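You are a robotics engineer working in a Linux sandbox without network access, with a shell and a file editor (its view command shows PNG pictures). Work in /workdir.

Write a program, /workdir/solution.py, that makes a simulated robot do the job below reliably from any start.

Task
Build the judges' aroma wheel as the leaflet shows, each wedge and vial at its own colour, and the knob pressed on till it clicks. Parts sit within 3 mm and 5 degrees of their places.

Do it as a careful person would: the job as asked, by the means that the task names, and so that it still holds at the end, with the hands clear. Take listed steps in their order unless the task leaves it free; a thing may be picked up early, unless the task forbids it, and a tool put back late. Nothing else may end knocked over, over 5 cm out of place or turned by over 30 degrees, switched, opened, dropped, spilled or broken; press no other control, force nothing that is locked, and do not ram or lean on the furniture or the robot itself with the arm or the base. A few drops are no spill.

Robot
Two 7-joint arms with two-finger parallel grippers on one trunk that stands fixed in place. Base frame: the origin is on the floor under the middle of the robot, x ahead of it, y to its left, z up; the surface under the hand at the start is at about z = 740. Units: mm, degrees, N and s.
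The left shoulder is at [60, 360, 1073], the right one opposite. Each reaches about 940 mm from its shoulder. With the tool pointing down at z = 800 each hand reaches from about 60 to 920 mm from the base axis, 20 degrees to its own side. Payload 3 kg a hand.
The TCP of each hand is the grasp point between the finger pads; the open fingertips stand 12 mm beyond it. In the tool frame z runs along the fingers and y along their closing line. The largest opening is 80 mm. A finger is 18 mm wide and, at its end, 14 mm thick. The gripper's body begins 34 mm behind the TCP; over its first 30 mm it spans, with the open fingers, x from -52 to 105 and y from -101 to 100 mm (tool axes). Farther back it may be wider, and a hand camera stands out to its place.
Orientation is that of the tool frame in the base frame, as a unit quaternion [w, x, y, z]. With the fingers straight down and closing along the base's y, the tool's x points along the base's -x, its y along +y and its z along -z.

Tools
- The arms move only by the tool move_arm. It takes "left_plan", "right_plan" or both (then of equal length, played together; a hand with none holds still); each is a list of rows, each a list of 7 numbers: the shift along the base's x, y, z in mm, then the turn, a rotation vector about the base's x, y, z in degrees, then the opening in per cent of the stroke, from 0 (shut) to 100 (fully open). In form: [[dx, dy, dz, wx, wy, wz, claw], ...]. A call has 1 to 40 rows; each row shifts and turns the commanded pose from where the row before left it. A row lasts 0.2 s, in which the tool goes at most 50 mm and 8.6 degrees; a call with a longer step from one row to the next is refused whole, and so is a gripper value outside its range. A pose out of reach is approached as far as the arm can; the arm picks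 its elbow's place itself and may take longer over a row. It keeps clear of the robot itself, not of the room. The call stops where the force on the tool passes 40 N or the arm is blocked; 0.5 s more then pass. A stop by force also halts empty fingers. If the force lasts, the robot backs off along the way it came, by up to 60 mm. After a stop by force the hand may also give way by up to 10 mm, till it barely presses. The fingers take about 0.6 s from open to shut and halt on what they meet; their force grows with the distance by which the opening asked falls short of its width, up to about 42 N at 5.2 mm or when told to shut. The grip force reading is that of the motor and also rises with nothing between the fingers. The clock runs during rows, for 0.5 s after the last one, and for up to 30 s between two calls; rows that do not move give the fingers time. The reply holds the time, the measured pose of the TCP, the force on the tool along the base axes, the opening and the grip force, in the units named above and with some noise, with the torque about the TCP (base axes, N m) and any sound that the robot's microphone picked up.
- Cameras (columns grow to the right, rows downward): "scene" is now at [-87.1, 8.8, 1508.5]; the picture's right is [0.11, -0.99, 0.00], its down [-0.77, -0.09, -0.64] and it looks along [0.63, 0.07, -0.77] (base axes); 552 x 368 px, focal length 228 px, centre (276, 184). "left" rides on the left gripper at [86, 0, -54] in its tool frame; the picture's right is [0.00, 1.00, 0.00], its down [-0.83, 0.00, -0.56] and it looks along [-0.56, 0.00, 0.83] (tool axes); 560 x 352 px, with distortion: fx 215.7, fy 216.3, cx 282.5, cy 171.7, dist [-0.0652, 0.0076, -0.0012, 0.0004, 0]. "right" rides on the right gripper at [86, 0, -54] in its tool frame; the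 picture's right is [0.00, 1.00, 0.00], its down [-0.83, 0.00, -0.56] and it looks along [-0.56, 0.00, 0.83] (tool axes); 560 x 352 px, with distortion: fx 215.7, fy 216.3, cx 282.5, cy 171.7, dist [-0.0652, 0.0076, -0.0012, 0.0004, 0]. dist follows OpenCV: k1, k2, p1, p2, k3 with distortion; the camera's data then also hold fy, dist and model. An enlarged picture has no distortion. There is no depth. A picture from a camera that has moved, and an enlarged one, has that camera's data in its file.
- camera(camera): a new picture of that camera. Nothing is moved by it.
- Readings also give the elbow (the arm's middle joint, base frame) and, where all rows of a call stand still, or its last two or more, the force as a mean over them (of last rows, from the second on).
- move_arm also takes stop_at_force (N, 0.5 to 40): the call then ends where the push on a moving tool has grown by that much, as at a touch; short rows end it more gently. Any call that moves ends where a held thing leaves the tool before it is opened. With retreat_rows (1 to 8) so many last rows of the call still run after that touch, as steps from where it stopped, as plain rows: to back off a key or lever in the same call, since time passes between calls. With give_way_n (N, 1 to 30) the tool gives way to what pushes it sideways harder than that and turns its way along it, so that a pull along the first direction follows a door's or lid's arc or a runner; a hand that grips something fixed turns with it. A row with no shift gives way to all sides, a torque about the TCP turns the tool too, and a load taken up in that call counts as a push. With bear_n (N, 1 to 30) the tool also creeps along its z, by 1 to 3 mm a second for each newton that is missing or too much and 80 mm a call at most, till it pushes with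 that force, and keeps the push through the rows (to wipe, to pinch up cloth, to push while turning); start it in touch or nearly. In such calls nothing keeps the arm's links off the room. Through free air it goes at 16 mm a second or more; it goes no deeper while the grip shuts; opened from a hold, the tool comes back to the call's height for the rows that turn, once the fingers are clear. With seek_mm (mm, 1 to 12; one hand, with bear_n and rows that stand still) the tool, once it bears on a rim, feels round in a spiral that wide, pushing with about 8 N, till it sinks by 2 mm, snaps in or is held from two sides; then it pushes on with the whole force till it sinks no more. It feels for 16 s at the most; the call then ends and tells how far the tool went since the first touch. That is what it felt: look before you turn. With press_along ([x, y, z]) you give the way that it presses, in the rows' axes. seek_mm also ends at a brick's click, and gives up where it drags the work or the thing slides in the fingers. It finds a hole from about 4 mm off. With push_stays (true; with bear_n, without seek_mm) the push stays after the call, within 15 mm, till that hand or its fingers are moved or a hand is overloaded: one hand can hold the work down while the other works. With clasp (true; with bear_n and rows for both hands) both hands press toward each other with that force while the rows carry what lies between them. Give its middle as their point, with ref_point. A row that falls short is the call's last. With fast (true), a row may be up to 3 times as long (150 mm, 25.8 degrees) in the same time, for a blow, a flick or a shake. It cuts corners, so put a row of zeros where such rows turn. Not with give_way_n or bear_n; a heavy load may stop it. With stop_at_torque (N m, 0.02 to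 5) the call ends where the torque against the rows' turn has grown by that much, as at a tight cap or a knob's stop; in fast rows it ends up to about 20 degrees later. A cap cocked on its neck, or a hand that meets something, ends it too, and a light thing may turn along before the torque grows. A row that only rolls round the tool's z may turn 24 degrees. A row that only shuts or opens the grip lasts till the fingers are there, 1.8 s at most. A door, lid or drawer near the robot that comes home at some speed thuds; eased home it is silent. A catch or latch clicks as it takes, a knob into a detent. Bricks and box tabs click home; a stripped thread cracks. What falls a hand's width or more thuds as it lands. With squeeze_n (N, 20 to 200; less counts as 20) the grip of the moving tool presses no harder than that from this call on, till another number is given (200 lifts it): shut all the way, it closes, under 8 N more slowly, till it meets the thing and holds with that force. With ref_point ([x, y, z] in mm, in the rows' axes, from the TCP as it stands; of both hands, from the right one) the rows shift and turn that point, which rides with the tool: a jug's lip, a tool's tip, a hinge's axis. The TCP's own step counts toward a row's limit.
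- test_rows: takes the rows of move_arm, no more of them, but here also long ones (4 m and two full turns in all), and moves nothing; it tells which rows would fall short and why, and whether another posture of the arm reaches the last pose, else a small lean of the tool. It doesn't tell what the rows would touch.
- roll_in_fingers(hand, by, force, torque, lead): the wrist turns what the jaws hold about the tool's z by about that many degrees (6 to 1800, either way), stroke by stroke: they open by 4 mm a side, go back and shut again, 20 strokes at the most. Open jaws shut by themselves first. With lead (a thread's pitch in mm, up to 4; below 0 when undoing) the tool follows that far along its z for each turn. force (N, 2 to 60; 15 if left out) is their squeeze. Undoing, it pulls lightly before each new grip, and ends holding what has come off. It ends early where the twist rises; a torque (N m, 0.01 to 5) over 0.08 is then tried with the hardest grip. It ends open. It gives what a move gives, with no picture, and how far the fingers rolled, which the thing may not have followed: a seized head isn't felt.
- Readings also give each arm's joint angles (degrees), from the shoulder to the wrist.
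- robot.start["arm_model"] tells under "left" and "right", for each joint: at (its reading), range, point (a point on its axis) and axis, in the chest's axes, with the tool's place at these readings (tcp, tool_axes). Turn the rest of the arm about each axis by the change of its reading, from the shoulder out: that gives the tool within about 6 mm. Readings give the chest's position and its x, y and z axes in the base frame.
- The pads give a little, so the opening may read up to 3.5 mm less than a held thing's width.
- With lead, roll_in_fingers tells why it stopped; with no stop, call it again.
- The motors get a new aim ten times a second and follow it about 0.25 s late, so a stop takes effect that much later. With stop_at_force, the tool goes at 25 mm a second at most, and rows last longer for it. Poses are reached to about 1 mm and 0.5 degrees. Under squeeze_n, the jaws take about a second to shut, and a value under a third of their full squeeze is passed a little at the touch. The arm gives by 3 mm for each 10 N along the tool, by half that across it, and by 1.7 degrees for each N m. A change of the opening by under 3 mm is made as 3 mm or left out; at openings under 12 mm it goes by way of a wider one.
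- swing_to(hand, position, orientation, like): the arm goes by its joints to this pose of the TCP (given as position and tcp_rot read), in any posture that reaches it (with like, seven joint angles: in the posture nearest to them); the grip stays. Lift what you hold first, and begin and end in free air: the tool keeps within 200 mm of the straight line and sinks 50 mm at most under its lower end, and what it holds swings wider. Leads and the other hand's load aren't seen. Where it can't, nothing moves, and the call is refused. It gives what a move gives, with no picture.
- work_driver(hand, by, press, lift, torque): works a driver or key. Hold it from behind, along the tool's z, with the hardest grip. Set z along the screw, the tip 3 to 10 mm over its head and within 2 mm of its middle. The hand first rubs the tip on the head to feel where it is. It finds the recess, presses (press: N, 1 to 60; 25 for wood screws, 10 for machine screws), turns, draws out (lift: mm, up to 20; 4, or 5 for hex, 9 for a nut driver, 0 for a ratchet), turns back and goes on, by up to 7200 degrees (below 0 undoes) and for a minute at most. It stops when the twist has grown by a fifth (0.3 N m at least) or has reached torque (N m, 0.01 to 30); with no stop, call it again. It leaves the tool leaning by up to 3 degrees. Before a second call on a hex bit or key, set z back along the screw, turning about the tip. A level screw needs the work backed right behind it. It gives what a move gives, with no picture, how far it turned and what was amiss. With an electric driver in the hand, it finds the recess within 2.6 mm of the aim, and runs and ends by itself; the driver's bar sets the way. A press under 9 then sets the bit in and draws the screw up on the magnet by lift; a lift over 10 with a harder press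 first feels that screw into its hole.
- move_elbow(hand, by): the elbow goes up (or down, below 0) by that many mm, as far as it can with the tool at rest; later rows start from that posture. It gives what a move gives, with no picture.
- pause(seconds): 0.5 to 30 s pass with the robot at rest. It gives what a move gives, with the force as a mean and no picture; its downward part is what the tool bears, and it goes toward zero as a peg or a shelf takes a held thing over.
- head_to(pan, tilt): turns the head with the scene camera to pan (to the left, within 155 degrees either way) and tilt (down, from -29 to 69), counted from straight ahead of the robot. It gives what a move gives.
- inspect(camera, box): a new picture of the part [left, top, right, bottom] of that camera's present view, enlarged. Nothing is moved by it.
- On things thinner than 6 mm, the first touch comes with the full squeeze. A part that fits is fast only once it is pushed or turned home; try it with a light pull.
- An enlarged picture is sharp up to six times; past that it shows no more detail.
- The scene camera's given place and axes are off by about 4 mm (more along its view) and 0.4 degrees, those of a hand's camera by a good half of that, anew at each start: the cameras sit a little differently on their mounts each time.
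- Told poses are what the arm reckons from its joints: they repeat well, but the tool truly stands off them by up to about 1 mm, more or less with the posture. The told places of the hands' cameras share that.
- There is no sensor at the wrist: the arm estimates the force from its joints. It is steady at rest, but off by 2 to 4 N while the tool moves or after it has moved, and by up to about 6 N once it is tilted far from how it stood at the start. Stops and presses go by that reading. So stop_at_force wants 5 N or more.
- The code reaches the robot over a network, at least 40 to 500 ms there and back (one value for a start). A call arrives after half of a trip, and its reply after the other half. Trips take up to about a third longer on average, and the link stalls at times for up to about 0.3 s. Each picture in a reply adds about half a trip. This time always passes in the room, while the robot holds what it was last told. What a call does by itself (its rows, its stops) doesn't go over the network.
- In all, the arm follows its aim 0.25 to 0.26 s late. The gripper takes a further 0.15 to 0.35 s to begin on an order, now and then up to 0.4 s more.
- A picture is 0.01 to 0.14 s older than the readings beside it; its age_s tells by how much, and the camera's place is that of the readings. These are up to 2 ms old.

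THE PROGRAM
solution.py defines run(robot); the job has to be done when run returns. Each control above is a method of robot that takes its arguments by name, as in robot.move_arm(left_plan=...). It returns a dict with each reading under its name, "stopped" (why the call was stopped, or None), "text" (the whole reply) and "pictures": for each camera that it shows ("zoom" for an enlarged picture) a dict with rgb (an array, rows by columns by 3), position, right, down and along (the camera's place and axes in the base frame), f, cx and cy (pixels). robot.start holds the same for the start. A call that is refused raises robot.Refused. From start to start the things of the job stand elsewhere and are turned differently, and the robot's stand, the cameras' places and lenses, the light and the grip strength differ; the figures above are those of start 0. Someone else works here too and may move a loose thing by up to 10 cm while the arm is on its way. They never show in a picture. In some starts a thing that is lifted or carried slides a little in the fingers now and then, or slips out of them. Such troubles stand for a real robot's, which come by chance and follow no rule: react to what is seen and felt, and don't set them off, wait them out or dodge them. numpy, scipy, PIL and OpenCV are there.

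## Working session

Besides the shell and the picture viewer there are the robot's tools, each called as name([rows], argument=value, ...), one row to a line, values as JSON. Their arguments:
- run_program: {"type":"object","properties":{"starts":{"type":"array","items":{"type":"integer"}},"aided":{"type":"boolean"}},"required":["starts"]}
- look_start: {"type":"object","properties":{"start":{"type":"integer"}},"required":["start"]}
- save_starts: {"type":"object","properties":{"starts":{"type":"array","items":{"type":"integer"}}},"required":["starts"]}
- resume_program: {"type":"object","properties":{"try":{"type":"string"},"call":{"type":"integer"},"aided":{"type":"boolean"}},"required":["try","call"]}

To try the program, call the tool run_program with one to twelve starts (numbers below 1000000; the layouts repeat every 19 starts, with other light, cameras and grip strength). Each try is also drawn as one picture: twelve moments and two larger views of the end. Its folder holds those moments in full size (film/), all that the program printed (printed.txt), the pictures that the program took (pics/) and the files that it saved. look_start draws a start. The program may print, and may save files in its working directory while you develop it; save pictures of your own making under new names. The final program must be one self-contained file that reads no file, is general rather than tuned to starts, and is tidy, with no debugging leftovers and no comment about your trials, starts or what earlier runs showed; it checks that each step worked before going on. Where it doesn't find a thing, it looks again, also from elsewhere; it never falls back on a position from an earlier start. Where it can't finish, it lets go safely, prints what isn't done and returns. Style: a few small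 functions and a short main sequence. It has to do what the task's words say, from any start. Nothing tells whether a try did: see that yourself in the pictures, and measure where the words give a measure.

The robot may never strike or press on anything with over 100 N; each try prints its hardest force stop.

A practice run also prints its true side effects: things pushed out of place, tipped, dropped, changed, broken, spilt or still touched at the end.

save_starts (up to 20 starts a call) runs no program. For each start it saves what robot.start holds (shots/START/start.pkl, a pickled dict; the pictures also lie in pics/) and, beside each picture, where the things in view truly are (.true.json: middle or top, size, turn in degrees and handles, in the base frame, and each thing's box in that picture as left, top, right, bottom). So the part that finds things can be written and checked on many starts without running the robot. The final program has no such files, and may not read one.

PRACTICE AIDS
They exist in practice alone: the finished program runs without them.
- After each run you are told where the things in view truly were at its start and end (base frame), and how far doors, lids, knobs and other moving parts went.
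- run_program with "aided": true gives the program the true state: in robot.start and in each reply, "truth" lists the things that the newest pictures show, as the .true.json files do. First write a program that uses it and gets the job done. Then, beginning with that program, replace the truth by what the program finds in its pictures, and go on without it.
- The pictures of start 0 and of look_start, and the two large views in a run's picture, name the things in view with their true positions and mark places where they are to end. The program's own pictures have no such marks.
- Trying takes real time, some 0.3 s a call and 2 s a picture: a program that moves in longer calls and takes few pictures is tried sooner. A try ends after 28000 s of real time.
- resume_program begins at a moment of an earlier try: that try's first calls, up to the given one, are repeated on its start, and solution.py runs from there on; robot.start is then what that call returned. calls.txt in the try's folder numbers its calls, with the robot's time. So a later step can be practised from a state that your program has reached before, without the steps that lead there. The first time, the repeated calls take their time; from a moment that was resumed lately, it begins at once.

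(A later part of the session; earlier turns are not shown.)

run_program(starts=[23,96,97,27,30,100,101,102,103,104], aided=true)

```text
start 23: the program ran to its end; ended at 993 s after 522 calls; force stops 0; side effects: none; picture: runs/028_start23/film.png
truly, at the start (base frame, mm): purple wedge middle [843.0, 217.0, 754.0], turned -74.0 degrees; purple aroma vial middle [481.0, -509.0, 771.0], turned 155.0 degrees; red wedge middle [698.0, -428.0, 754.0], turned 124.0 degrees; red aroma vial middle [387.0, -322.0, 771.0], turned -176.0 degrees; yellow wedge middle [542.0, 72.0, 754.0], turned -172.0 degrees; yellow aroma vial middle [555.0, -657.0, 771.0], turned 131.0 degrees; green wedge middle [678.0, 220.0, 754.0], turned 153.0 degrees; green aroma vial middle [478.0, -423.0, 771.0], turned -149.0 degrees; brown wedge middle [708.0, 67.0, 754.0], turned 21.0 degrees; brown aroma vial middle [471.0, -320.0, 771.0], turned 156.0 degrees; brass hub middle [368.0, -184.0, 750.0], turned -118.0 degrees; centre knob middle [698.0, -637.0, 754.0], turned -146.0 degrees; vial rack middle [545.0, -440.0, 751.0], turned -90.0 degrees; aroma wheel base middle [610.0, -150.0, 769.0], turned -90.0 degrees
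truly, at the end (base frame, mm): purple wedge middle [554.0, -150.0, 768.0], turned -90.0 degrees; purple aroma vial middle [547.0, -150.0, 794.0], turned -37.0 degrees; red wedge middle [593.0, -203.0, 768.0], turned -18.0 degrees; red aroma vial middle [591.0, -210.0, 794.0], turned 114.0 degrees; yellow wedge middle [656.0, -183.0, 768.0], turned 54.0 degrees; yellow aroma vial middle [662.0, -187.0, 794.0], turned 86.0 degrees; green wedge middle [656.0, -117.0, 768.0], turned 126.0 degrees; green aroma vial middle [663.0, -112.0, 794.0], turned -119.0 degrees; brown wedge middle [593.0, -97.0, 768.0], turned -162.0 degrees; brown aroma vial middle [591.0, -90.0, 794.0], turned -136.0 degrees; brass hub middle [611.0, -150.0, 773.0], turned -110.0 degrees; centre knob middle [610.0, -150.0, 813.0], turned -94.0 degrees; vial rack middle [545.0, -440.0, 751.0], turned -90.0 degrees
The aroma wheel is built.

start 96: the program ran to its end; ended at 621 s after 345 calls; force stops 0; side effects: none; picture: runs/028_start96/film.png
truly, at the start (base frame, mm): purple wedge middle [838.0, 326.0, 754.0], turned 124.0 degrees; purple aroma vial middle [570.0, -407.0, 771.0], turned 129.0 degrees; red wedge middle [795.0, -313.0, 754.0], turned 69.0 degrees; red aroma vial middle [458.0, -131.0, 771.0], turned -20.0 degrees; yellow wedge middle [512.0, 68.0, 754.0], turned 19.0 degrees; yellow aroma vial middle [723.0, -504.0, 771.0], turned 141.0 degrees; green wedge middle [518.0, 303.0, 754.0], turned 4.0 degrees; green aroma vial middle [611.0, -339.0, 771.0], turned 126.0 degrees; brown wedge middle [738.0, 174.0, 754.0], turned 178.0 degrees; brown aroma vial middle [572.0, -229.0, 771.0], turned -144.0 degrees; brass hub middle [438.0, -290.0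, 750.0], turned -165.0 degrees; centre knob middle [812.0, -467.0, 754.0], turned -74.0 degrees; aroma wheel base middle [710.0, -50.0, 769.0], turned -90.0 degrees; vial rack middle [645.0, -340.0, 751.0], turned -90.0 degrees
truly, at the end (base frame, mm): purple wedge middle [654.0, -50.0, 768.0], turned -90.0 degrees; purple aroma vial middle [570.0, -407.0, 771.0], turned 129.0 degrees; red wedge middle [693.0, -104.0, 768.0], turned -18.0 degrees; red aroma vial middle [652.0, -115.0, 794.0], turned 17.0 degrees; yellow wedge middle [756.0, -84.0, 768.0], turned 54.0 degrees; yellow aroma vial middle [762.0, -87.0, 794.0], turned 104.0 degrees; green wedge middle [756.0, -17.0, 768.0], turned 126.0 degrees; green aroma vial middle [762.0, -12.0, 794.0], turned 84.0 degrees; brown wedge middle [692.0, 4.0, 768.0], turned -162.0 degrees; brown aroma vial middle [691.0, 10.0, 794.0], turned -71.0 degrees; brass hub middle [710.0, -49.0, 773.0], turned -106.0 degrees; centre knob middle [710.0, -50.0, 813.0], turned -89.0 degrees
Stopped: row 6 steps farther than a row can; nothing moved. Not done: red vial, purple vial.

start 97: the program ran to its end; ended at 625 s after 311 calls; force stops 0; side effects: none; picture: runs/028_start97/film.png
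truly, at the start (base frame, mm): purple wedge middle [850.0, 288.0, 754.0], turned 179.0 degrees; purple aroma vial middle [702.0, -441.0, 771.0], turned -71.0 degrees; red wedge middle [747.0, -336.0, 754.0], turned 159.0 degrees; red aroma vial middle [458.0, -254.0, 771.0], turned -177.0 degrees; yellow wedge middle [583.0, 83.0, 754.0], turned 90.0 degrees; yellow aroma vial middle [524.0, -514.0, 771.0], turned 124.0 degrees; green wedge middle [538.0, 230.0, 754.0], turned 70.0 degrees; green aroma vial middle [496.0, -407.0, 771.0], turned 174.0 degrees; brown wedge middle [717.0, 99.0, 754.0], turned 114.0 degrees; brown aroma vial middle [522.0, -311.0, 771.0], turned 3.0 degrees; brass hub middle [722.0, -551.0, 750.0], turned 6.0 degrees; centre knob middle [875.0, -394.0, 754.0], turned -131.0 degrees; vial rack middle [595.0, -390.0, 751.0], turned -90.0 degrees; aroma wheel base middle [660.0, -100.0, 769.0], turned -90.0 degrees; leaflet middle [994.0, -103.0, 873.0], turned -82.0 degrees
truly, at the end (base frame, mm): purple wedge middle [603.0, -101.0, 768.0], turned -89.0 degrees; purple aroma vial middle [702.0, -441.0, 771.0], turned -71.0 degrees; red wedge middle [642.0, -153.0, 768.0], turned -18.0 degrees; red aroma vial middle [458.0, -254.0, 771.0], turned -177.0 degrees; yellow wedge middle [706.0, -133.0, 768.0], turned 54.0 degrees; yellow aroma vial middle [524.0, -514.0, 771.0], turned 124.0 degrees; green wedge middle [706.0, -67.0, 768.0], turned 127.0 degrees; green aroma vial middle [496.0, -407.0, 771.0], turned 174.0 degrees; brown wedge middle [643.0, -47.0, 768.0], turned -162.0 degrees; brown aroma vial middle [522.0, -311.0, 771.0], turned 3.0 degrees; brass hub middle [660.0, -99.0, 773.0], turned 117.0 degrees; centre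 knob middle [617.0, -67.0, 779.0], turned -127.0 degrees; vial rack middle [595.0, -390.0, 751.0], turned -90.0 degrees
Stopped: the knob would not go into its place. Not done: knob, brown vial, green vial, yellow vial, red vial, purple vial.

start 27: the program ran to its end; ended at 691 s after 341 calls; force stops 0; side effects: wheel brown vial on the floor; picture: runs/028_start27/film.png
truly, at the start (base frame, mm): purple wedge middle [752.0, 251.0, 754.0], turned -93.0 degrees; purple aroma vial middle [437.0, -414.0, 771.0], turned -107.0 degrees; red wedge middle [696.0, -371.0, 754.0], turned -5.0 degrees; red aroma vial middle [466.0, -126.0, 771.0], turned -63.0 degrees; yellow wedge middle [593.0, 130.0, 754.0], turned -16.0 degrees; yellow aroma vial middle [597.0, -439.0, 771.0], turned 131.0 degrees; green wedge middle [578.0, 298.0, 754.0], turned 90.0 degrees; green aroma vial middle [385.0, -377.0, 771.0], turned 117.0 degrees; brown wedge middle [728.0, 102.0, 754.0], turned 89.0 degrees; brown aroma vial middle [361.0, -231.0, 771.0], turned 2.0 degrees; brass hub middle [754.0, -508.0, 750.0], turned 21.0 degrees; centre knob middle [595.0, -585.0, 754.0], turned 160.0 degrees; aroma wheel base middle [610.0, -100.0, 769.0], turned -90.0 degrees; vial rack middle [561.0, -376.0, 751.0], turned -90.0 degrees
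truly, at the end (base frame, mm): purple wedge middle [555.0, -101.0, 768.0], turned -90.0 degrees; purple aroma vial middle [437.0, -414.0, 771.0], turned -107.0 degrees; red wedge middle [593.0, -154.0, 768.0], turned -17.0 degrees; red aroma vial middle [466.0, -126.0, 771.0], turned -63.0 degrees; yellow wedge middle [656.0, -133.0, 768.0], turned 54.0 degrees; yellow aroma vial middle [597.0, -439.0, 771.0], turned 131.0 degrees; green wedge middle [657.0, -67.0, 768.0], turned 126.0 degrees; green aroma vial middle [385.0, -377.0, 771.0], turned 117.0 degrees; brown wedge middle [594.0, -46.0, 768.0], turned -162.0 degrees; brass hub middle [611.0, -101.0, 773.0], turned 68.0 degrees; centre knob middle [611.0, -100.0, 813.0], turned -141.0 degrees; vial rack middle [561.0, -376.0, 751.0], turned -90.0 degrees
Stopped: DEV LIMIT. Not done: brown vial, green vial, yellow vial, red vial, purple vial.

start 30: the program ran to its end; ended at 566 s after 278 calls; force stops 0; side effects: none; picture: runs/028_start30/film.png
truly, at the start (base frame, mm): purple wedge middle [818.0, 388.0, 754.0], turned -10.0 degrees; purple aroma vial middle [774.0, -349.0, 771.0], turned 36.0 degrees; red wedge middle [776.0, -249.0, 754.0], turned -92.0 degrees; red aroma vial middle [479.0, -215.0, 771.0], turned -116.0 degrees; yellow wedge middle [582.0, 193.0, 754.0], turned 1.0 degrees; yellow aroma vial middle [675.0, -543.0, 771.0], turned -44.0 degrees; green wedge middle [545.0, 350.0, 754.0], turned 32.0 degrees; green aroma vial middle [426.0, -241.0, 771.0], turned 135.0 degrees; brown wedge middle [727.0, 251.0, 754.0], turned -86.0 degrees; brown aroma vial middle [527.0, -218.0, 771.0], turned 41.0 degrees; brass hub middle [806.0, -518.0, 750.0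], turned 70.0 degrees; centre knob middle [800.0, -438.0, 754.0], turned -161.0 degrees; vial rack middle [595.0, -340.0, 751.0], turned -90.0 degrees; aroma wheel base middle [660.0, -50.0, 769.0], turned -90.0 degrees
truly, at the end (base frame, mm): purple wedge middle [604.0, -50.0, 768.0], turned -90.0 degrees; purple aroma vial middle [597.0, -50.0, 794.0], turned 166.0 degrees; red wedge middle [643.0, -103.0, 768.0], turned -18.0 degrees; red aroma vial middle [641.0, -111.0, 794.0], turned -167.0 degrees; yellow wedge middle [707.0, -83.0, 768.0], turned 54.0 degrees; yellow aroma vial middle [713.0, -88.0, 794.0], turned -119.0 degrees; green wedge middle [706.0, -17.0, 768.0], turned 125.0 degrees; green aroma vial middle [713.0, -13.0, 794.0], turned 128.0 degrees; brown wedge middle [643.0, 4.0, 768.0], turned -162.0 degrees; brown aroma vial middle [641.0, 11.0, 794.0], turned 100.0 degrees; brass hub middle [660.0, -51.0, 773.0], turned 79.0 degrees; centre knob middle [660.0, -50.0, 813.0], turned -43.0 degrees
The aroma wheel is built.

start 100: the program ran to its end; ended at 657 s after 328 calls; force stops 0; side effects: none; picture: runs/028_start100/film.png
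truly, at the start (base frame, mm): purple wedge middle [682.0, 301.0, 754.0], turned -110.0 degrees; purple aroma vial middle [545.0, -492.0, 776.0], turned -90.0 degrees; red wedge middle [675.0, -378.0, 754.0], turned -105.0 degrees; red aroma vial middle [418.0, -186.0, 771.0], turned -118.0 degrees; yellow wedge middle [450.0, 35.0, 754.0], turned -179.0 degrees; yellow aroma vial middle [629.0, -518.0, 771.0], turned 131.0 degrees; green wedge middle [396.0, 185.0, 754.0], turned -17.0 degrees; green aroma vial middle [413.0, -339.0, 771.0], turned 116.0 degrees; brown wedge middle [612.0, 134.0, 754.0], turned 157.0 degrees; brown aroma vial middle [467.0, -413.0, 771.0], turned 140.0 degrees; brass hub middle [392.0, -561.0, 750.0], turned 19.0 degrees; centre knob middle [705.0, -606.0, 754.0], turned 143.0 degrees; vial rack middle [545.0, -440.0, 751.0], turned -90.0 degrees; aroma wheel base middle [610.0, -150.0, 769.0], turned -90.0 degrees; espresso cup middle [1010.0, 160.0, 768.0], turned 30.0 degrees; leaflet middle [861.0, -256.0, 873.0], turned -88.0 degrees
truly, at the end (base frame, mm): purple wedge middle [554.0, -150.0, 768.0], turned -90.0 degrees; purple aroma vial middle [547.0, -150.0, 794.0], turned 20.0 degrees; red wedge middle [593.0, -203.0, 768.0], turned -18.0 degrees; red aroma vial middle [591.0, -210.0, 794.0], turned -64.0 degrees; yellow wedge middle [656.0, -183.0, 768.0], turned 54.0 degrees; yellow aroma vial middle [662.0, -187.0, 794.0], turned 75.0 degrees; green wedge middle [656.0, -117.0, 768.0], turned 126.0 degrees; green aroma vial middle [661.0, -113.0, 794.0], turned 91.0 degrees; brown wedge middle [593.0, -97.0, 768.0], turned -162.0 degrees; brown aroma vial middle [591.0, -90.0, 794.0], turned 170.0 degrees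; brass hub middle [611.0, -150.0, 773.0], turned 71.0 degrees; centre knob middle [610.0, -150.0, 813.0], turned -102.0 degrees; vial rack middle [545.0, -441.0, 751.0], turned -90.0 degrees
The aroma wheel is built.

start 101: the program ran to its end; ended at 831 s after 453 calls; force stops 0; side effects: none; picture: runs/028_start101/film.png
truly, at the start (base frame, mm): purple wedge middle [840.0, 359.0, 754.0], turned 163.0 degrees; purple aroma vial middle [780.0, -480.0, 771.0], turned -8.0 degrees; red wedge middle [852.0, -343.0, 754.0], turned 83.0 degrees; red aroma vial middle [750.0, -317.0, 771.0], turned -57.0 degrees; yellow wedge middle [672.0, 171.0, 754.0], turned -179.0 degrees; yellow aroma vial middle [769.0, -436.0, 771.0], turned 167.0 degrees; green wedge middle [647.0, 306.0, 754.0], turned -64.0 degrees; green aroma vial middle [744.0, -366.0, 771.0], turned 46.0 degrees; brown wedge middle [858.0, 138.0, 754.0], turned -33.0 degrees; brown aroma vial middle [583.0, -355.0, 771.0], turned -155.0 degrees; brass hub middle [865.0, -468.0, 750.0], turned 54.0 degrees; centre knob middle [794.0, -569.0, 754.0], turned -128.0 degrees; vial rack middle [695.0, -390.0, 751.0], turned -90.0 degrees; aroma wheel base middle [760.0, -100.0, 769.0], turned -90.0 degrees
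truly, at the end (base frame, mm): purple wedge middle [704.0, -100.0, 768.0], turned -90.0 degrees; purple aroma vial middle [697.0, -100.0, 794.0], turned 102.0 degrees; red wedge middle [743.0, -153.0, 768.0], turned -18.0 degrees; red aroma vial middle [740.0, -159.0, 794.0], turned 5.0 degrees; yellow wedge middle [806.0, -133.0, 768.0], turned 54.0 degrees; yellow aroma vial middle [812.0, -137.0, 794.0], turned 105.0 degrees; green wedge middle [806.0, -66.0, 768.0], turned 126.0 degrees; green aroma vial middle [813.0, -62.0, 794.0], turned 3.0 degrees; brown wedge middle [743.0, -46.0, 768.0], turned -162.0 degrees; brown aroma vial middle [740.0, -39.0, 794.0], turned -119.0 degrees; brass hub middle [760.0, -99.0, 773.0], turned 46.0 degrees; centre knob middle [760.0, -100.0, 813.0], turned 92.0 degrees
The aroma wheel is built.

start 102: the program ran to its end; ended at 735 s after 358 calls; force stops 0; side effects: none; picture: runs/028_start102/film.png
truly, at the start (base frame, mm): purple wedge middle [784.0, 394.0, 754.0], turned 79.0 degrees; purple aroma vial middle [537.0, -230.0, 771.0], turned -35.0 degrees; red wedge middle [863.0, -290.0, 754.0], turned -175.0 degrees; red aroma vial middle [673.0, -196.0, 776.0], turned -69.0 degrees; yellow wedge middle [505.0, 166.0, 754.0], turned -148.0 degrees; yellow aroma vial middle [554.0, -329.0, 771.0], turned 84.0 degrees; green wedge middle [423.0, 332.0, 754.0], turned 39.0 degrees; green aroma vial middle [710.0, -293.0, 776.0], turned -69.0 degrees; brown wedge middle [700.0, 243.0, 754.0], turned 27.0 degrees; brown aroma vial middle [691.0, -244.0, 776.0], turned -69.0 degrees; brass hub middle [600.0, -230.0, 750.0], turned 89.0 degrees; centre knob middle [556.0, -505.0,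 754.0], turned -102.0 degrees; vial rack middle [710.0, -293.0, 751.0], turned -69.0 degrees; aroma wheel base middle [710.0, 0.0, 769.0], turned -90.0 degrees
truly, at the end (base frame, mm): purple wedge middle [655.0, 0.0, 768.0], turned -90.0 degrees; purple aroma vial middle [648.0, 0.0, 794.0], turned 94.0 degrees; red wedge middle [693.0, -53.0, 768.0], turned -18.0 degrees; red aroma vial middle [691.0, -59.0, 794.0], turned -55.0 degrees; yellow wedge middle [755.0, -33.0, 768.0], turned 54.0 degrees; yellow aroma vial middle [762.0, -37.0, 794.0], turned 68.0 degrees; green wedge middle [757.0, 33.0, 768.0], turned 126.0 degrees; green aroma vial middle [763.0, 37.0, 794.0], turned -114.0 degrees; brown wedge middle [693.0, 53.0, 768.0], turned -162.0 degrees; brown aroma vial middle [691.0, 61.0, 794.0], turned -105.0 degrees; brass hub middle [710.0, 0.0, 773.0], turned 121.0 degrees; centre knob middle [710.0, 0.0, 813.0], turned -129.0 degrees
The aroma wheel is built.

start 103: the program ran to its end; ended at 596 s after 293 calls; force stops 0; side effects: none; picture: runs/028_start103/film.png
truly, at the start (base frame, mm): purple wedge middle [752.0, 251.0, 754.0], turned -93.0 degrees; purple aroma vial middle [437.0, -414.0, 771.0], turned -107.0 degrees; red wedge middle [696.0, -371.0, 754.0], turned -5.0 degrees; red aroma vial middle [466.0, -126.0, 771.0], turned -63.0 degrees; yellow wedge middle [593.0, 130.0, 754.0], turned -16.0 degrees; yellow aroma vial middle [597.0, -439.0, 771.0], turned 131.0 degrees; green wedge middle [578.0, 297.0, 754.0], turned 90.0 degrees; green aroma vial middle [385.0, -377.0, 771.0], turned 117.0 degrees; brown wedge middle [728.0, 102.0, 754.0], turned 89.0 degrees; brown aroma vial middle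 [361.0, -231.0, 771.0], turned 2.0 degrees; brass hub middle [754.0, -508.0, 750.0], turned 21.0 degrees; centre knob middle [594.0, -585.0, 754.0], turned 160.0 degrees; aroma wheel base middle [610.0, -100.0, 769.0], turned -90.0 degrees; vial rack middle [561.0, -376.0, 751.0], turned -90.0 degrees; leaflet middle [939.0, -106.0, 873.0], turned -97.0 degrees
truly, at the end (base frame, mm): purple wedge middle [554.0, -100.0, 768.0], turned -90.0 degrees; purple aroma vial middle [546.0, -101.0, 794.0], turned 53.0 degrees; red wedge middle [593.0, -154.0, 768.0], turned -18.0 degrees; red aroma vial middle [592.0, -161.0, 794.0], turned -151.0 degrees; yellow wedge middle [655.0, -133.0, 768.0], turned 54.0 degrees; yellow aroma vial middle [661.0, -137.0, 794.0], turned 61.0 degrees; green wedge middle [656.0, -67.0, 768.0], turned 126.0 degrees; green aroma vial middle [662.0, -62.0, 794.0], turned -179.0 degrees; brown wedge middle [593.0, -47.0, 768.0], turned -162.0 degrees; brown aroma vial middle [591.0, -41.0, 794.0], turned -2.0 degrees; brass hub middle [610.0, -100.0, 773.0], turned 2.0 degrees; centre knob middle [610.0, -100.0, 813.0], turned -39.0 degrees; vial rack middle [561.0, -376.0, 751.0], turned -90.0 degrees
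The aroma wheel is built.

start 104: the program ran to its end; ended at 748 s after 319 calls; force stops 0; side effects: none; picture: runs/028_start104/film.png
truly, at the start (base frame, mm): purple wedge middle [646.0, 470.0, 754.0], turned 33.0 degrees; purple aroma vial middle [639.0, -308.0, 771.0], turned 21.0 degrees; red wedge middle [714.0, -199.0, 754.0], turned -92.0 degrees; red aroma vial middle [507.0, -112.0, 771.0], turned -152.0 degrees; yellow wedge middle [428.0, 231.0, 754.0], turned 9.0 degrees; yellow aroma vial middle [585.0, -276.0, 771.0], turned 52.0 degrees; green wedge middle [416.0, 417.0, 754.0], turned -8.0 degrees; green aroma vial middle [590.0, -172.0, 771.0], turned 153.0 degrees; brown wedge middle [668.0, 297.0, 754.0], turned -120.0 degrees; brown aroma vial middle [379.0, -96.0, 771.0], turned -49.0 degrees; brass hub middle [446.0, -319.0, 750.0], turned 175.0 degrees; centre knob middle [810.0, -310.0, 754.0], turned 151.0 degrees; aroma wheel base middle [610.0, 50.0, 769.0], turned -90.0 degrees; vial rack middle [545.0, -240.0, 751.0], turned -90.0 degrees
truly, at the end (base frame, mm): purple wedge middle [554.0, 50.0, 768.0], turned -90.0 degrees; purple aroma vial middle [639.0, -308.0, 771.0], turned 21.0 degrees; red wedge middle [593.0, -3.0, 768.0], turned -18.0 degrees; red aroma vial middle [507.0, -112.0, 771.0], turned -152.0 degrees; yellow wedge middle [656.0, 16.0, 768.0], turned 54.0 degrees; yellow aroma vial middle [585.0, -276.0, 771.0], turned 52.0 degrees; green wedge middle [656.0, 83.0, 768.0], turned 126.0 degrees; green aroma vial middle [590.0, -172.0, 771.0], turned 153.0 degrees; brown wedge middle [593.0, 103.0, 768.0], turned -162.0 degrees; brown aroma vial middle [549.0, 115.0,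 784.0], turned 155.0 degrees; brass hub middle [610.0, 49.0, 773.0], turned -145.0 degrees; centre knob middle [610.0, 50.0, 813.0], turned -126.0 degrees
Stopped: the brown vial is not to be found. Not done: brown vial, green vial, yellow vial, red vial, purple vial.
```

```bash
cd /workdir; tail -22 runs/028_start96/log.txt | cut -c1-220; tail -5 runs/028_start96/calls.txt | cut -c1-900
```

```text
[330 591s 789r]   elbow right [ 420.3 -148.2  959.8] [-3.3, -14.8, 34.7, 150.6, 12.6, 42.3, 21.0]
[331 591s 791r] update red vial 0.00 none
[333 591s 808r]   exam piled red vial 0.18 at [ 639.4 -115.2  835.5] up-1.00 h179 ERR [-13.4  -0.4  10.5] tilt0
[333 591s 808r]   exam piled red vial 0.17 at [ 638.5 -114.9  772.9] up1.00 h-3 ERR [-13.3  -0.1   9.9] tilt0
[333 591s 808r]    ends 0.28 0.29
[333 591s 810r] plan red vial right cost 0.69 tip 0  to [ 690.6 -110.4  764.2] 1.00
[335 601s 812r]   move right 7 {} [ 639.3 -116.1  912.6] F[0.7, -1.0, 0.6] o35.9 J[-5, 29, 30, 107, -18, 51, 26] 
[336 602s 813r]   elbow right [ 639.3 -115.1  913.4] [6.5, 26.4, 17.8, 107.4, -9.7, 49.4, 20.9]
[337 602s 814r] base [90.3 90.4 85.  90.6 80.9 77.6] 0.91 at [711.2 -49.2 741.5] up1.00 h-180 ERR [1.2 0.8 1.5] tilt0 yaw0.4
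[337 602s 814r]    near rack 0.58 at [ 646.9 -339.7  739.9] up1.00 h90 ERR [ 1.9  0.3 -0.1] tilt0
[337 602s 816r] update red vial 0.13 at [ 641.1 -116.2  773.5] up1.00 h-2 ERR [-10.1  -1.   10.5] tilt0
[339 602s 819r]   exam table red vial 0.13 at [ 643.8 -116.6  773.5] up1.00 h-0 ERR [-7.3 -1.4 10.5] tilt0
[339 602s 819r]   exam table red vial 0.08 at [647.9 -95.3 773.5] up1.00 h-1 ERR [-3.2 19.8 10.5] tilt0
[339 602s 820r]    ends 0.24 0.18
[342 602s 846r]   exam piled red vial 0.21 at [745.5 -91.1 809.2] up-0.63 h-162 ERR [70.5 16.5 -4.3] tilt0
[342 602s 846r]   exam piled red vial 0.19 at [745.3 -89.9 809. ] up-0.63 h-162 ERR [70.3 17.7 -4.5] tilt0
[342 602s 846r]    ends 0.17 0.07
[342 602s 847r] ROOM red vial
[342 602s 849r] plan red vial right cost 26.72 tip 110 HOLD1 to [ 456.2 -203.2  750.6] 0.01
[342 602s 851r] plan red vial right cost 26.72 tip 110 HOLD1 to [ 456.2 -203.2  750.6] 0.01
[345 621s 855r]   move right 14 {} [ 400.4 -600.4 1079.8] F[-0.5, 0.6, -0.4] o35.9 J[-20, -33, -18, 154, 3, 42, -39] 
[345 621s 855r] end
340 612.7 s inspect
341 613.1 s inspect
342 613.7 s inspect
343 617.8 s test_rows
344 621.3 s move_arm
```

```bash
cd /workdir && for s in 97:knob 104:"brown vial" 27:"brown vial"; do echo "== $s"; grep -av "MOVED leaflet" runs/028_start${s%%:*}/log.txt | sed -n "/\(SABOTAGE.*\|LOST\) ${s##*:}/,\$p" | grep -av "  move\|  stay\|elbow\|near \|\] find\|\] base\|ends" | awk '!/exam/ || !seen[$1]++' | cut -c1-150 | head -36; done
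```

```text
== 97:knob
[178 312s 367r] SABOTAGE knob [652.  -91.9 895.3] [ -8.    7.4 154.3]
[180 314s 369r] LOST knob
[183 318s 372r] plan knob left cost 0.13 tip -10  to [660.  -99.3 785. ] 1.00
[189 329s 383r] update knob 0.06 at [660.4 -82.4 785. ] up1.00 h180 ERR [ 43.4 -15.4  36. ] tilt95
[192 329s 412r]   exam piled knob 0.51 at [641.4 -85.8 781.4] up-0.07 h143 ERR [ 0.6 -0.7  0.3] tilt95
[192 329s 413r] ROOM knob
[198 346s 435r] HUNT knob
[206 372s 463r] update knob 0.00 none
[208 372s 486r]   exam piled knob 0.49 at [641.1 -84.4 782.4] up-0.10 h143 ERR [0.3 0.5 0.4] tilt95
[210 384s 492r] update knob 0.40 at [641.4 -84.4 782.4] up-0.10 h143 ERR [0.6 0.6 0.5] tilt95
[211 384s 494r]   exam table knob 0.78 at [641.3 -84.7 782.5] up-0.10 h143 ERR [0.5 0.4 0.5] tilt95
[211 384s 495r] ROOM knob
[211 384s 495r] plan knob left cost 21.46 tip 70 HOLD1 to [ 376.  -125.2  752.5] 0.03
[211 384s 496r] plan knob left cost 21.46 tip 70 HOLD1 to [ 376.  -125.2  752.5] 0.03
[215 397s 508r] update knob 0.52 at [641.6 -84.9 782.2] up-0.10 h143 ERR [0.7 0.1 0.2] tilt95
[216 397s 510r]   exam table knob 0.83 at [641.6 -85.  782. ] up-0.10 h143 ERR [ 0.7 -0.   0. ] tilt95
[222 406s 535r] HUNT knob
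[225 422s 545r] update knob 0.00 none
[228 422s 564r]   exam piled knob 0.48 at [641.1 -84.5 783.1] up-0.12 h142 ERR [0.6 0.9 0.5] tilt95
[230 433s 571r] update knob 0.42 at [641.  -84.5 783.2] up-0.12 h142 ERR [0.4 0.7 0.6] tilt95
[231 433s 573r]   exam table knob 0.77 at [640.6 -84.8 783.1] up-0.12 h142 ERR [-0.   0.4  0.6] tilt95
[231 433s 575r] ROOM knob
[231 433s 578r] plan knob right cost 25.51 tip -50 HOLD1 to [406.  175.  752.5] 0.03
[231 433s 580r] plan knob right cost 25.51 tip -50 HOLD1 to [406.  175.  752.5] 0.03
[234 442s 595r] update knob 0.29 at [639.9 -84.7 783.2] up-0.12 h143 ERR [-0.9  0.1  0.6] tilt95
[235 442s 598r]   exam table knob 0.43 at [640.3 -84.6 783.3] up-0.12 h143 ERR [-0.6  0.2  0.7] tilt95
[235 442s 601r] plan knob right cost 25.05 tip -50 HOLD1 to [404.4 174.  752.5] 0.03
[238 451s 605r] MISSED knob
[246 460s 643r] HUNT knob
[254 489s 681r] update knob 0.00 none
[257 489s 700r]   exam piled knob 0.51 at [640.7 -84.4 783.1] up-0.12 h142 ERR [0.1 0.8 0.5] tilt95
[260 501s 704r] update knob 0.42 at [641.2 -84.3 783.1] up-0.12 h143 ERR [0.6 0.8 0.5] tilt95
[261 501s 707r]   exam table knob 0.81 at [640.8 -84.5 783. ] up-0.12 h143 ERR [0.2 0.6 0.5] tilt95
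[261 501s 707r] ROOM knob
[261 501s 708r] plan knob right cost 25.31 tip -50 HOLD1 to [406.  174.9 752.5] 0.03
[261 501s 709r] plan knob right cost 25.31 tip -50 HOLD1 to [406.  174.9 752.5] 0.03
== 104:brown vial
[200 433s 473r] SABOTAGE low brown vial 15.07
[203 438s 476r] LOST brown vial
[206 442s 479r] plan brown vial right cost -0.37 tip 0  to [590.1 110.7 763.8] 1.00
[209 444s 484r] update brown vial 0.06 at [608.6 100.8 763.8] up1.00 h109 ERR [ 59.7 -14.2  10.8] tilt115
[213 444s 509r]   exam piled brown vial 0.17 at [573.8 123.2 780.7] up-0.34 h180 ERR [ -4.3   8.4 -14. ] tilt115
[213 444s 509r] ROOM brown vial
[213 444s 510r] plan brown vial left cost 21.82 tip -70 HOLD1 to [503.7 316.8 750.6] 0.01
[213 444s 512r] plan brown vial left cost 21.82 tip -70 HOLD1 to [503.7 316.8 750.6] 0.01
[218 471s 524r] update brown vial 0.04 at [520.3 119.3 759.4] up0.34 h3 ERR [  0.4   5.7 -14. ] tilt115
[221 471s 564r]   exam piled brown vial 0.15 at [608.9  91.6 761. ] up0.64 h166 ERR [ 36.7 -17.5  -3.3] tilt115
[221 471s 564r] HUNT brown vial
[230 508s 602r] update brown vial 0.12 at [520.7 115.5 740. ] up1.00 h-1 ERR [-28.3   0.5 -13. ] tilt115
[231 508s 604r]   exam table brown vial 0.11 at [521.6 115.7 740. ] up1.00 h0 ERR [-27.4   0.7 -13. ] tilt115
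[236 508s 632r]   exam piled brown vial 0.15 at [562.7  96.1 753.2] up0.97 h-3 ERR [  6.3 -20.5  -0.8] tilt115
[239 526s 637r] update brown vial 0.00 none
[243 526s 657r]   exam piled brown vial 0.11 at [507.4 127.4 779.3] up0.29 h-43 ERR [-19.8  -7.8   4.4] tilt115
[252 561s 695r] update brown vial 0.14 at [690.3 138.1 750.8] up0.01 h157 ERR [112.8  35.1 -33. ] tilt115
[253 561s 696r]   exam table brown vial 0.04 at [693.9 137.5 750.8] up0.01 h157 ERR [116.3  34.5 -33. ] tilt115
[255 561s 732r]   exam piled brown vial 0.15 at [539.6 127.7 768. ] up-0.59 h59 ERR [  3.7  34.2 -34.2] tilt115
[257 577s 735r] update brown vial 0.00 none
[261 585s 744r] update brown vial 0.00 none
[262 585s 768r]   exam piled brown vial 0.11 at [591.3 150.6 765. ] up0.56 h-177 ERR [16.6 34.2 -1.7] tilt115
[264 600s 773r] update brown vial 0.04 at [571.6 156.4 740. ] up1.00 h-0 ERR [ 22.6  41.4 -13. ] tilt115
[266 600s 787r]   exam piled brown vial 0.11 at [513.5 141.9 793.9] up-0.58 h-57 ERR [-21.8   5.5  -7.9] tilt115
[270 617s 794r] update brown vial 0.08 at [542.6 160.  750.8] up0.01 h-2 ERR [ 24.6  43.9 -33. ] tilt115
[271 617s 796r]   exam table brown vial 0.03 at [542.  159.4 750.8] up0.01 h-1 ERR [ 24.   43.8 -33.1] tilt115
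[274 617s 819r]   exam piled brown vial 0.20 at [564.9 190.  728.7] up0.64 h-90 ERR [ 16.   51.  -35.6] tilt115
[274 617s 821r] plan brown vial left cost 20.68 tip -70 HOLD1 to [444.2 315.6 750.6] 0.01
[278 640s 829r] update brown vial 0.02 at [583.8 175.9 728.7] up0.64 h-91 ERR [ 34.5  36.9 -35.6] tilt115
[281 640s 851r]   exam piled brown vial 0.21 at [629.1 143.4 757.6] up0.61 h130 ERR [64.4 47.3 -7.5] tilt115
[281 640s 852r] plan brown vial left cost 7.62 tip -110 HOLD1 to [564.2 375.4 750.6] 0.01
[285 657s 860r] update brown vial 0.03 at [595.5 188.  795.4] up-0.61 h-48 ERR [62.9 54.7 -7.5] tilt115
[289 657s 890r]   exam piled brown vial 0.13 at [534.7 110.8 772.7] up0.02 h-20 ERR [ 14.9 -14.8 -10.7] tilt115
[289 657s 891r] HUNT brown vial
[293 682s 899r] update brown vial 0.09 at [ 546.  -351.6  745. ] up1.00 h3 ERR [  -3.  -466.6   -8. ] tilt115
[294 682s 900r]   exam table brown vial 0.06 at [ 545.9 -351.7  745. ] up1.00 h4 ERR [  -3.1 -466.7   -8. ] tilt115
== 27:brown vial
[187 364s 477r] SABOTAGE brown vial [575.2 -53.3 883. ] [-35.   47.9 142.1]
[189 367s 480r] LOST brown vial
[192 370s 483r] plan brown vial right cost -0.16 tip 0  to [590.2 -40.5 763.9] 1.00
[196 379s 489r] MOVED brown vial [212.0, 314.0, 751.0] 90 -> [111.0, 569.0, 11.0] 90
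[196 379s 492r] update brown vial 0.04 at [591.7 -43.3 763.9] up1.00 h109 ERR [ 480.7 -612.2  783.9] tilt90
[199 379s 515r]   exam piled brown vial 0.13 at [518.8 -90.7 772.5] up0.21 h54 ERR [ 425.8 -635.3  768.1] tilt90
[199 379s 515r] HUNT brown vial
[208 409s 545r] update brown vial 0.00 none
[211 409s 564r]   exam piled brown vial 0.11 at [641.5 -63.3 808.4] up-0.66 h162 ERR [ 508.3 -625.1  777.1] tilt90
[214 422s 571r] update brown vial 0.02 at [ 451.5 -113.6  740. ] up1.00 h-0 ERR [ 340.5 -682.6  760. ] tilt90
[217 422s 608r]   exam piled brown vial 0.10 at [596.6 -61.2 824.2] up-1.00 h179 ERR [ 484.8 -631.4  782.2] tilt90
[226 453s 648r] update brown vial 0.06 at [ 448.3 -129.1  740. ] up1.00 h-1 ERR [ 337.3 -698.1  760. ] tilt90
[229 453s 676r]   exam piled brown vial 0.08 at [611.1 -29.4 770.2] up0.59 h-154 ERR [ 477.5 -609.1  777.6] tilt90
[231 467s 680r] update brown vial 0.00 at [ 674.1 -566.3  750.8] up0.01 h19 ERR [  592.5 -1125.4   740. ] tilt90
[235 467s 699r]   exam piled brown vial 0.09 at [546.9  -4.5 741.3] up0.61 h-104 ERR [ 429.9 -597.4  749.1] tilt90
[239 483s 704r] update brown vial 0.11 at [661.3  50.6 750.8] up0.01 h-113 ERR [ 538.2 -546.9  740. ] tilt90
[240 483s 705r]   exam table brown vial 0.05 at [658.1  52.2 750.8] up0.01 h-114 ERR [ 534.5 -545.1  740. ] tilt90
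[244 483s 732r]   exam piled brown vial 0.08 at [507.5 -76.  776.7] up-0.05 h51 ERR [ 415.9 -620.8  764.1] tilt90
[246 498s 735r] update brown vial 0.00 none
[249 505s 744r] update brown vial 0.00 none
[254 505s 779r]   exam piled brown vial 0.20 at [ 596.1 -110.8  773.3] up1.00 h5 ERR [ 483.7 -679.7  793.3] tilt90
[254 505s 780r] plan brown vial right cost 2.97 tip 0  to [590.3 -39.9 763.8] 1.00
[258 520s 785r] update brown vial 0.12 at [ 595.7 -111.8  773.3] up1.00 h1 ERR [ 483.4 -680.6  793.3] tilt90
[259 520s 787r]   exam table brown vial 0.30 at [ 595.1 -111.9  773.3] up1.00 h7 ERR [ 482.7 -680.9  793.3] tilt90
[264 520s 816r]   exam piled brown vial 0.23 at [ 594.  -112.3  773.2] up1.00 h3 ERR [ 482.4 -681.   793.1] tilt90
[264 520s 817r] plan brown vial right cost 2.87 tip 0  to [590.5 -40.2 763.7] 1.00
[269 542s 823r] MISSED brown vial
[271 546s 825r] HUNT brown vial
[280 566s 862r] update brown vial 0.00 none
[287 566s 889r]   exam piled brown vial 0.13 at [652.8 -49.5 804.7] up-0.57 h162 ERR [ 517.6 -610.6  776.1] tilt90
[290 581s 896r] update brown vial 0.00 none
[295 581s 919r]   exam piled brown vial 0.13 at [506.6 -83.6 754.1] up0.57 h54 ERR [ 410.6 -632.   760.7] tilt90
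[304 613s 950r] update brown vial 0.10 at [519.6 -38.6 740. ] up1.00 h-1 ERR [ 408.6 -607.6  760. ] tilt90
[305 613s 952r]   exam table brown vial 0.05 at [517.3 -40.  740. ] up1.00 h-1 ERR [ 406.3 -609.   760. ] tilt90
[308 613s 971r]   exam piled brown vial 0.08 at [617.5 -31.4 764.2] up0.57 h-160 ERR [ 482.7 -608.9  771. ] tilt90
[310 627s 974r] update brown vial 0.00 at [ 468.8 -797.8  740. ] up1.00 h-0 ERR [  357.8 -1366.8   760. ] tilt90
```

```bash
cd /workdir && wc -l src/*.py && cat src/d_arm.py
```

```text
  167 src/a_geo.py
  156 src/b_vision.py
  122 src/c_find.py
  130 src/d_arm.py
  122 src/e_plan.py
  377 src/f_job.py
   94 src/z_debug.py
 1168 total


# ---------------------------------------------------------------- the arms

DOWN = frame(pitch=180)
HOME_JOINTS = [-35, -33, 0, 153, 0, 45, -35]
WIDE, NEAR, FINGERS = [0, 0, 560, 352], [80, 50, 480, 300], [150, 200, 410, 350]    # parts of a hand's picture


def apart(A, B):
    """Distance and angle between two poses."""
    return np.linalg.norm((A - B)[:3, 3]), np.degrees(Rotation.from_matrix(A[:3, :3] @ B[:3, :3].T).magnitude())


class Arm:
    def __init__(self, robot, side):
        self.robot, self.side, self.sign = robot, side, 1 if side == "left" else -1
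        self.shoulder = np.array([60, 360 * self.sign, 1073])
        self.home = frame((400, 600 * self.sign, 1080), pitch=-20) @ DOWN
        self.lens, self.camera = robot.start["pictures"][side], None
        self.asked = self.width = 80    # the opening asked for, and the width of the part to be held
        self.clicks = 0
        self.read(robot.start)

    def read(self, reply):
        w, *xyz = reply[self.side + "_tcp_rot"]
        self.pose = frame(reply[self.side + "_position"])
        self.pose[:3, :3] = Rotation.from_quat([*xyz, w]).as_matrix()
        self.opening, self.joints = reply[self.side + "_opening"], reply[self.side + "_joint angles"]
        self.clicks += "snap" in reply["text"]
        self.last = reply  #D
        return reply

    def strain(self, poses):
        """How awkward each pose is for the arm; inf where it is out of reach."""
        x, y, z = np.einsum("...i,...ij->j...", self.shoulder - poses[..., :3, 3], poses[..., :3, :3])
        across, along = np.hypot(x, y) - 88, z + 207
        reach = np.hypot(across, along)
        roll = abs(wrap(np.degrees(np.arctan2(y, x)) + 45 * self.sign))
        bend = 78 + np.degrees(np.arctan2(along, across) - np.arccos(np.clip((47520 + reach ** 2) / (786 * reach), -1, 1)))
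        lean = np.degrees(np.arccos(np.clip(-poses[..., 2, 2], -1, 1)))
        cost = (lean / 25) ** 2 + (roll / 125) ** 4 + np.maximum(reach - 660, 280 - reach).clip(0) / 15
        return np.where((reach > 240) & (reach < 708) & (roll < 150) & (bend > 4) & (lean < 56), cost, np.inf)

    def between(self, start, goal, step):
        """Poses from start to goal, turning the way that the wrist allows."""
        ends = np.array([[*T[:3, 3], *Rotation.from_matrix((T @ DOWN)[:3, :3]).as_euler("ZYX", degrees=True)]
                         for T in (start, goal)])
        middle = heading((ends[:, :3] - self.shoulder).T) - 45 * self.sign
        ends[:, 3] = middle + wrap(ends[:, 3] - middle)
        way = ends[1] - ends[0]
        n = int(max(np.linalg.norm(way[:3]) / step, 1.05 * np.linalg.norm(way[3:]) / 8.2)) + 1
        return [frame(p[:3], *p[3:]) @ DOWN for p in np.linspace(*ends, n + 1)]

    def rows(self, poses):
        poses = np.array(poses)
        turns = Rotation.from_matrix(poses[1:, :3, :3] @ poses[:-1, :3, :3].transpose(0, 2, 1)).as_rotvec(degrees=True)
        return np.c_[np.diff(poses[:, :3, 3], axis=0), turns, np.full(len(turns), self.asked / 0.8)].tolist()

    def path(self, goals, step):
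        return [T for a, b in zip([self.pose, *goals], goals) for T in self.between(a, b, step)]

    def can(self, *goals):
        poses = [self.pose]
        for goal in goals:
            poses += self.between(poses[-1], goal, 2000)[::-6][::-1]
        try:
            text = self.robot.test_rows(**{self.side + "_plan": self.rows(poses)})["text"]
            if "short" in text: note(len(poses), text[:300], self.joints, *[twist_of(T @ DOWN) for T in goals[1::3]])  #D
            return "short" not in text
        except self.robot.Refused:
            return False

    def move(self, *goals, step=45, **options):
        """Go through the goals. Returns whether the arm got there without a stop."""
        rows = self.rows(self.path(goals, step) + [goals[-1]])
        for k in range(0, len(rows), 40):
            reply = self.read(self.robot.move_arm(**{self.side + "_plan": rows[k:k + 40]}, **options))
            note("  move", self.side, len(rows), options, self.pose[:3, 3], reply)  #D
            if reply["stopped"]:
                return False
        return True

    def stay(self, rows, **options):
        self.read(self.robot.move_arm(**{self.side + "_plan": self.rows([self.pose] * (rows + 1))}, **options))
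        note("  stay", self.side, self.asked, options, self.pose[:3, 3], self.opening, self.last)  #D

    def raise_elbow(self):
        """The elbow drifts aside on long ways; bring it back up."""
        if abs(self.joints[2]) < 22:
            return
        with contextlib.suppress(self.robot.Refused):
            if apart(self.pose, self.home)[0] > 20:
                self.read(self.robot.move_elbow(hand=self.side, by=300))
            else:
                *xyz, w = Rotation.from_matrix(self.home[:3, :3]).as_quat().tolist()
                self.read(self.robot.swing_to(hand=self.side, position=self.home[:3, 3].tolist(), orientation=[w, *xyz],
                                              like=HOME_JOINTS))
        note("  elbow", self.side, self.pose[:3, 3], self.joints)  #D

    def grip(self, opening):
        self.asked = opening
        self.stay(2)

    def holds(self):
        return abs(self.opening - self.width + 1) < 4

    def look(self, box):
        picture = self.robot.inspect(camera=self.side, box=box)["pictures"]["zoom"]
        return View(picture, self.pose @ self.camera, [(hand_shape(round(self.opening), False), self.pose)])

    def close_up(self, points):
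        """An enlarged picture of the place of these points."""
        x, y, z = carry(np.linalg.inv(self.pose @ self.camera), points).T
        bend = np.polyval([*self.lens["dist"][1::-1], 1], (x ** 2 + y ** 2) / z ** 2)
        uv = (self.lens["f"] * bend * [x, y] / z).T + [self.lens["cx"], self.lens["cy"]]
        size = np.array(WIDE[2:])
        half = size * np.clip(0.85 * (np.ptp(uv, axis=0) / size).max(), 0.1, 0.5)
        middle = ((uv.min(0) + uv.max(0)) / 2).clip(half, size - half)
        return self.look(np.r_[middle - half, middle + half].round().astype(int).tolist())

    def calibrate(self):
        """Measure how the camera sits on the hand by the open finger pads; unseen, its told place counts."""
        if self.opening < 79: self.grip(80)  #D
        view = View(self.robot.inspect(camera=self.side, box=FINGERS)["pictures"]["zoom"])
        fits = [refine(view, OPEN_PADS, raised(self.pose, z), (2, 2, 2.5, 0.3, 0.3, 0.3), reach=3, pivot=view.pose)
                for z in (0, -4, 4)]
        seen, found = max(fits, key=lambda f: f[1])
        self.camera = np.linalg.inv(seen if found > 0.7 else self.pose) @ view.pose
        note("camera", self.side, self.camera[:3, 3], found)  #D
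```

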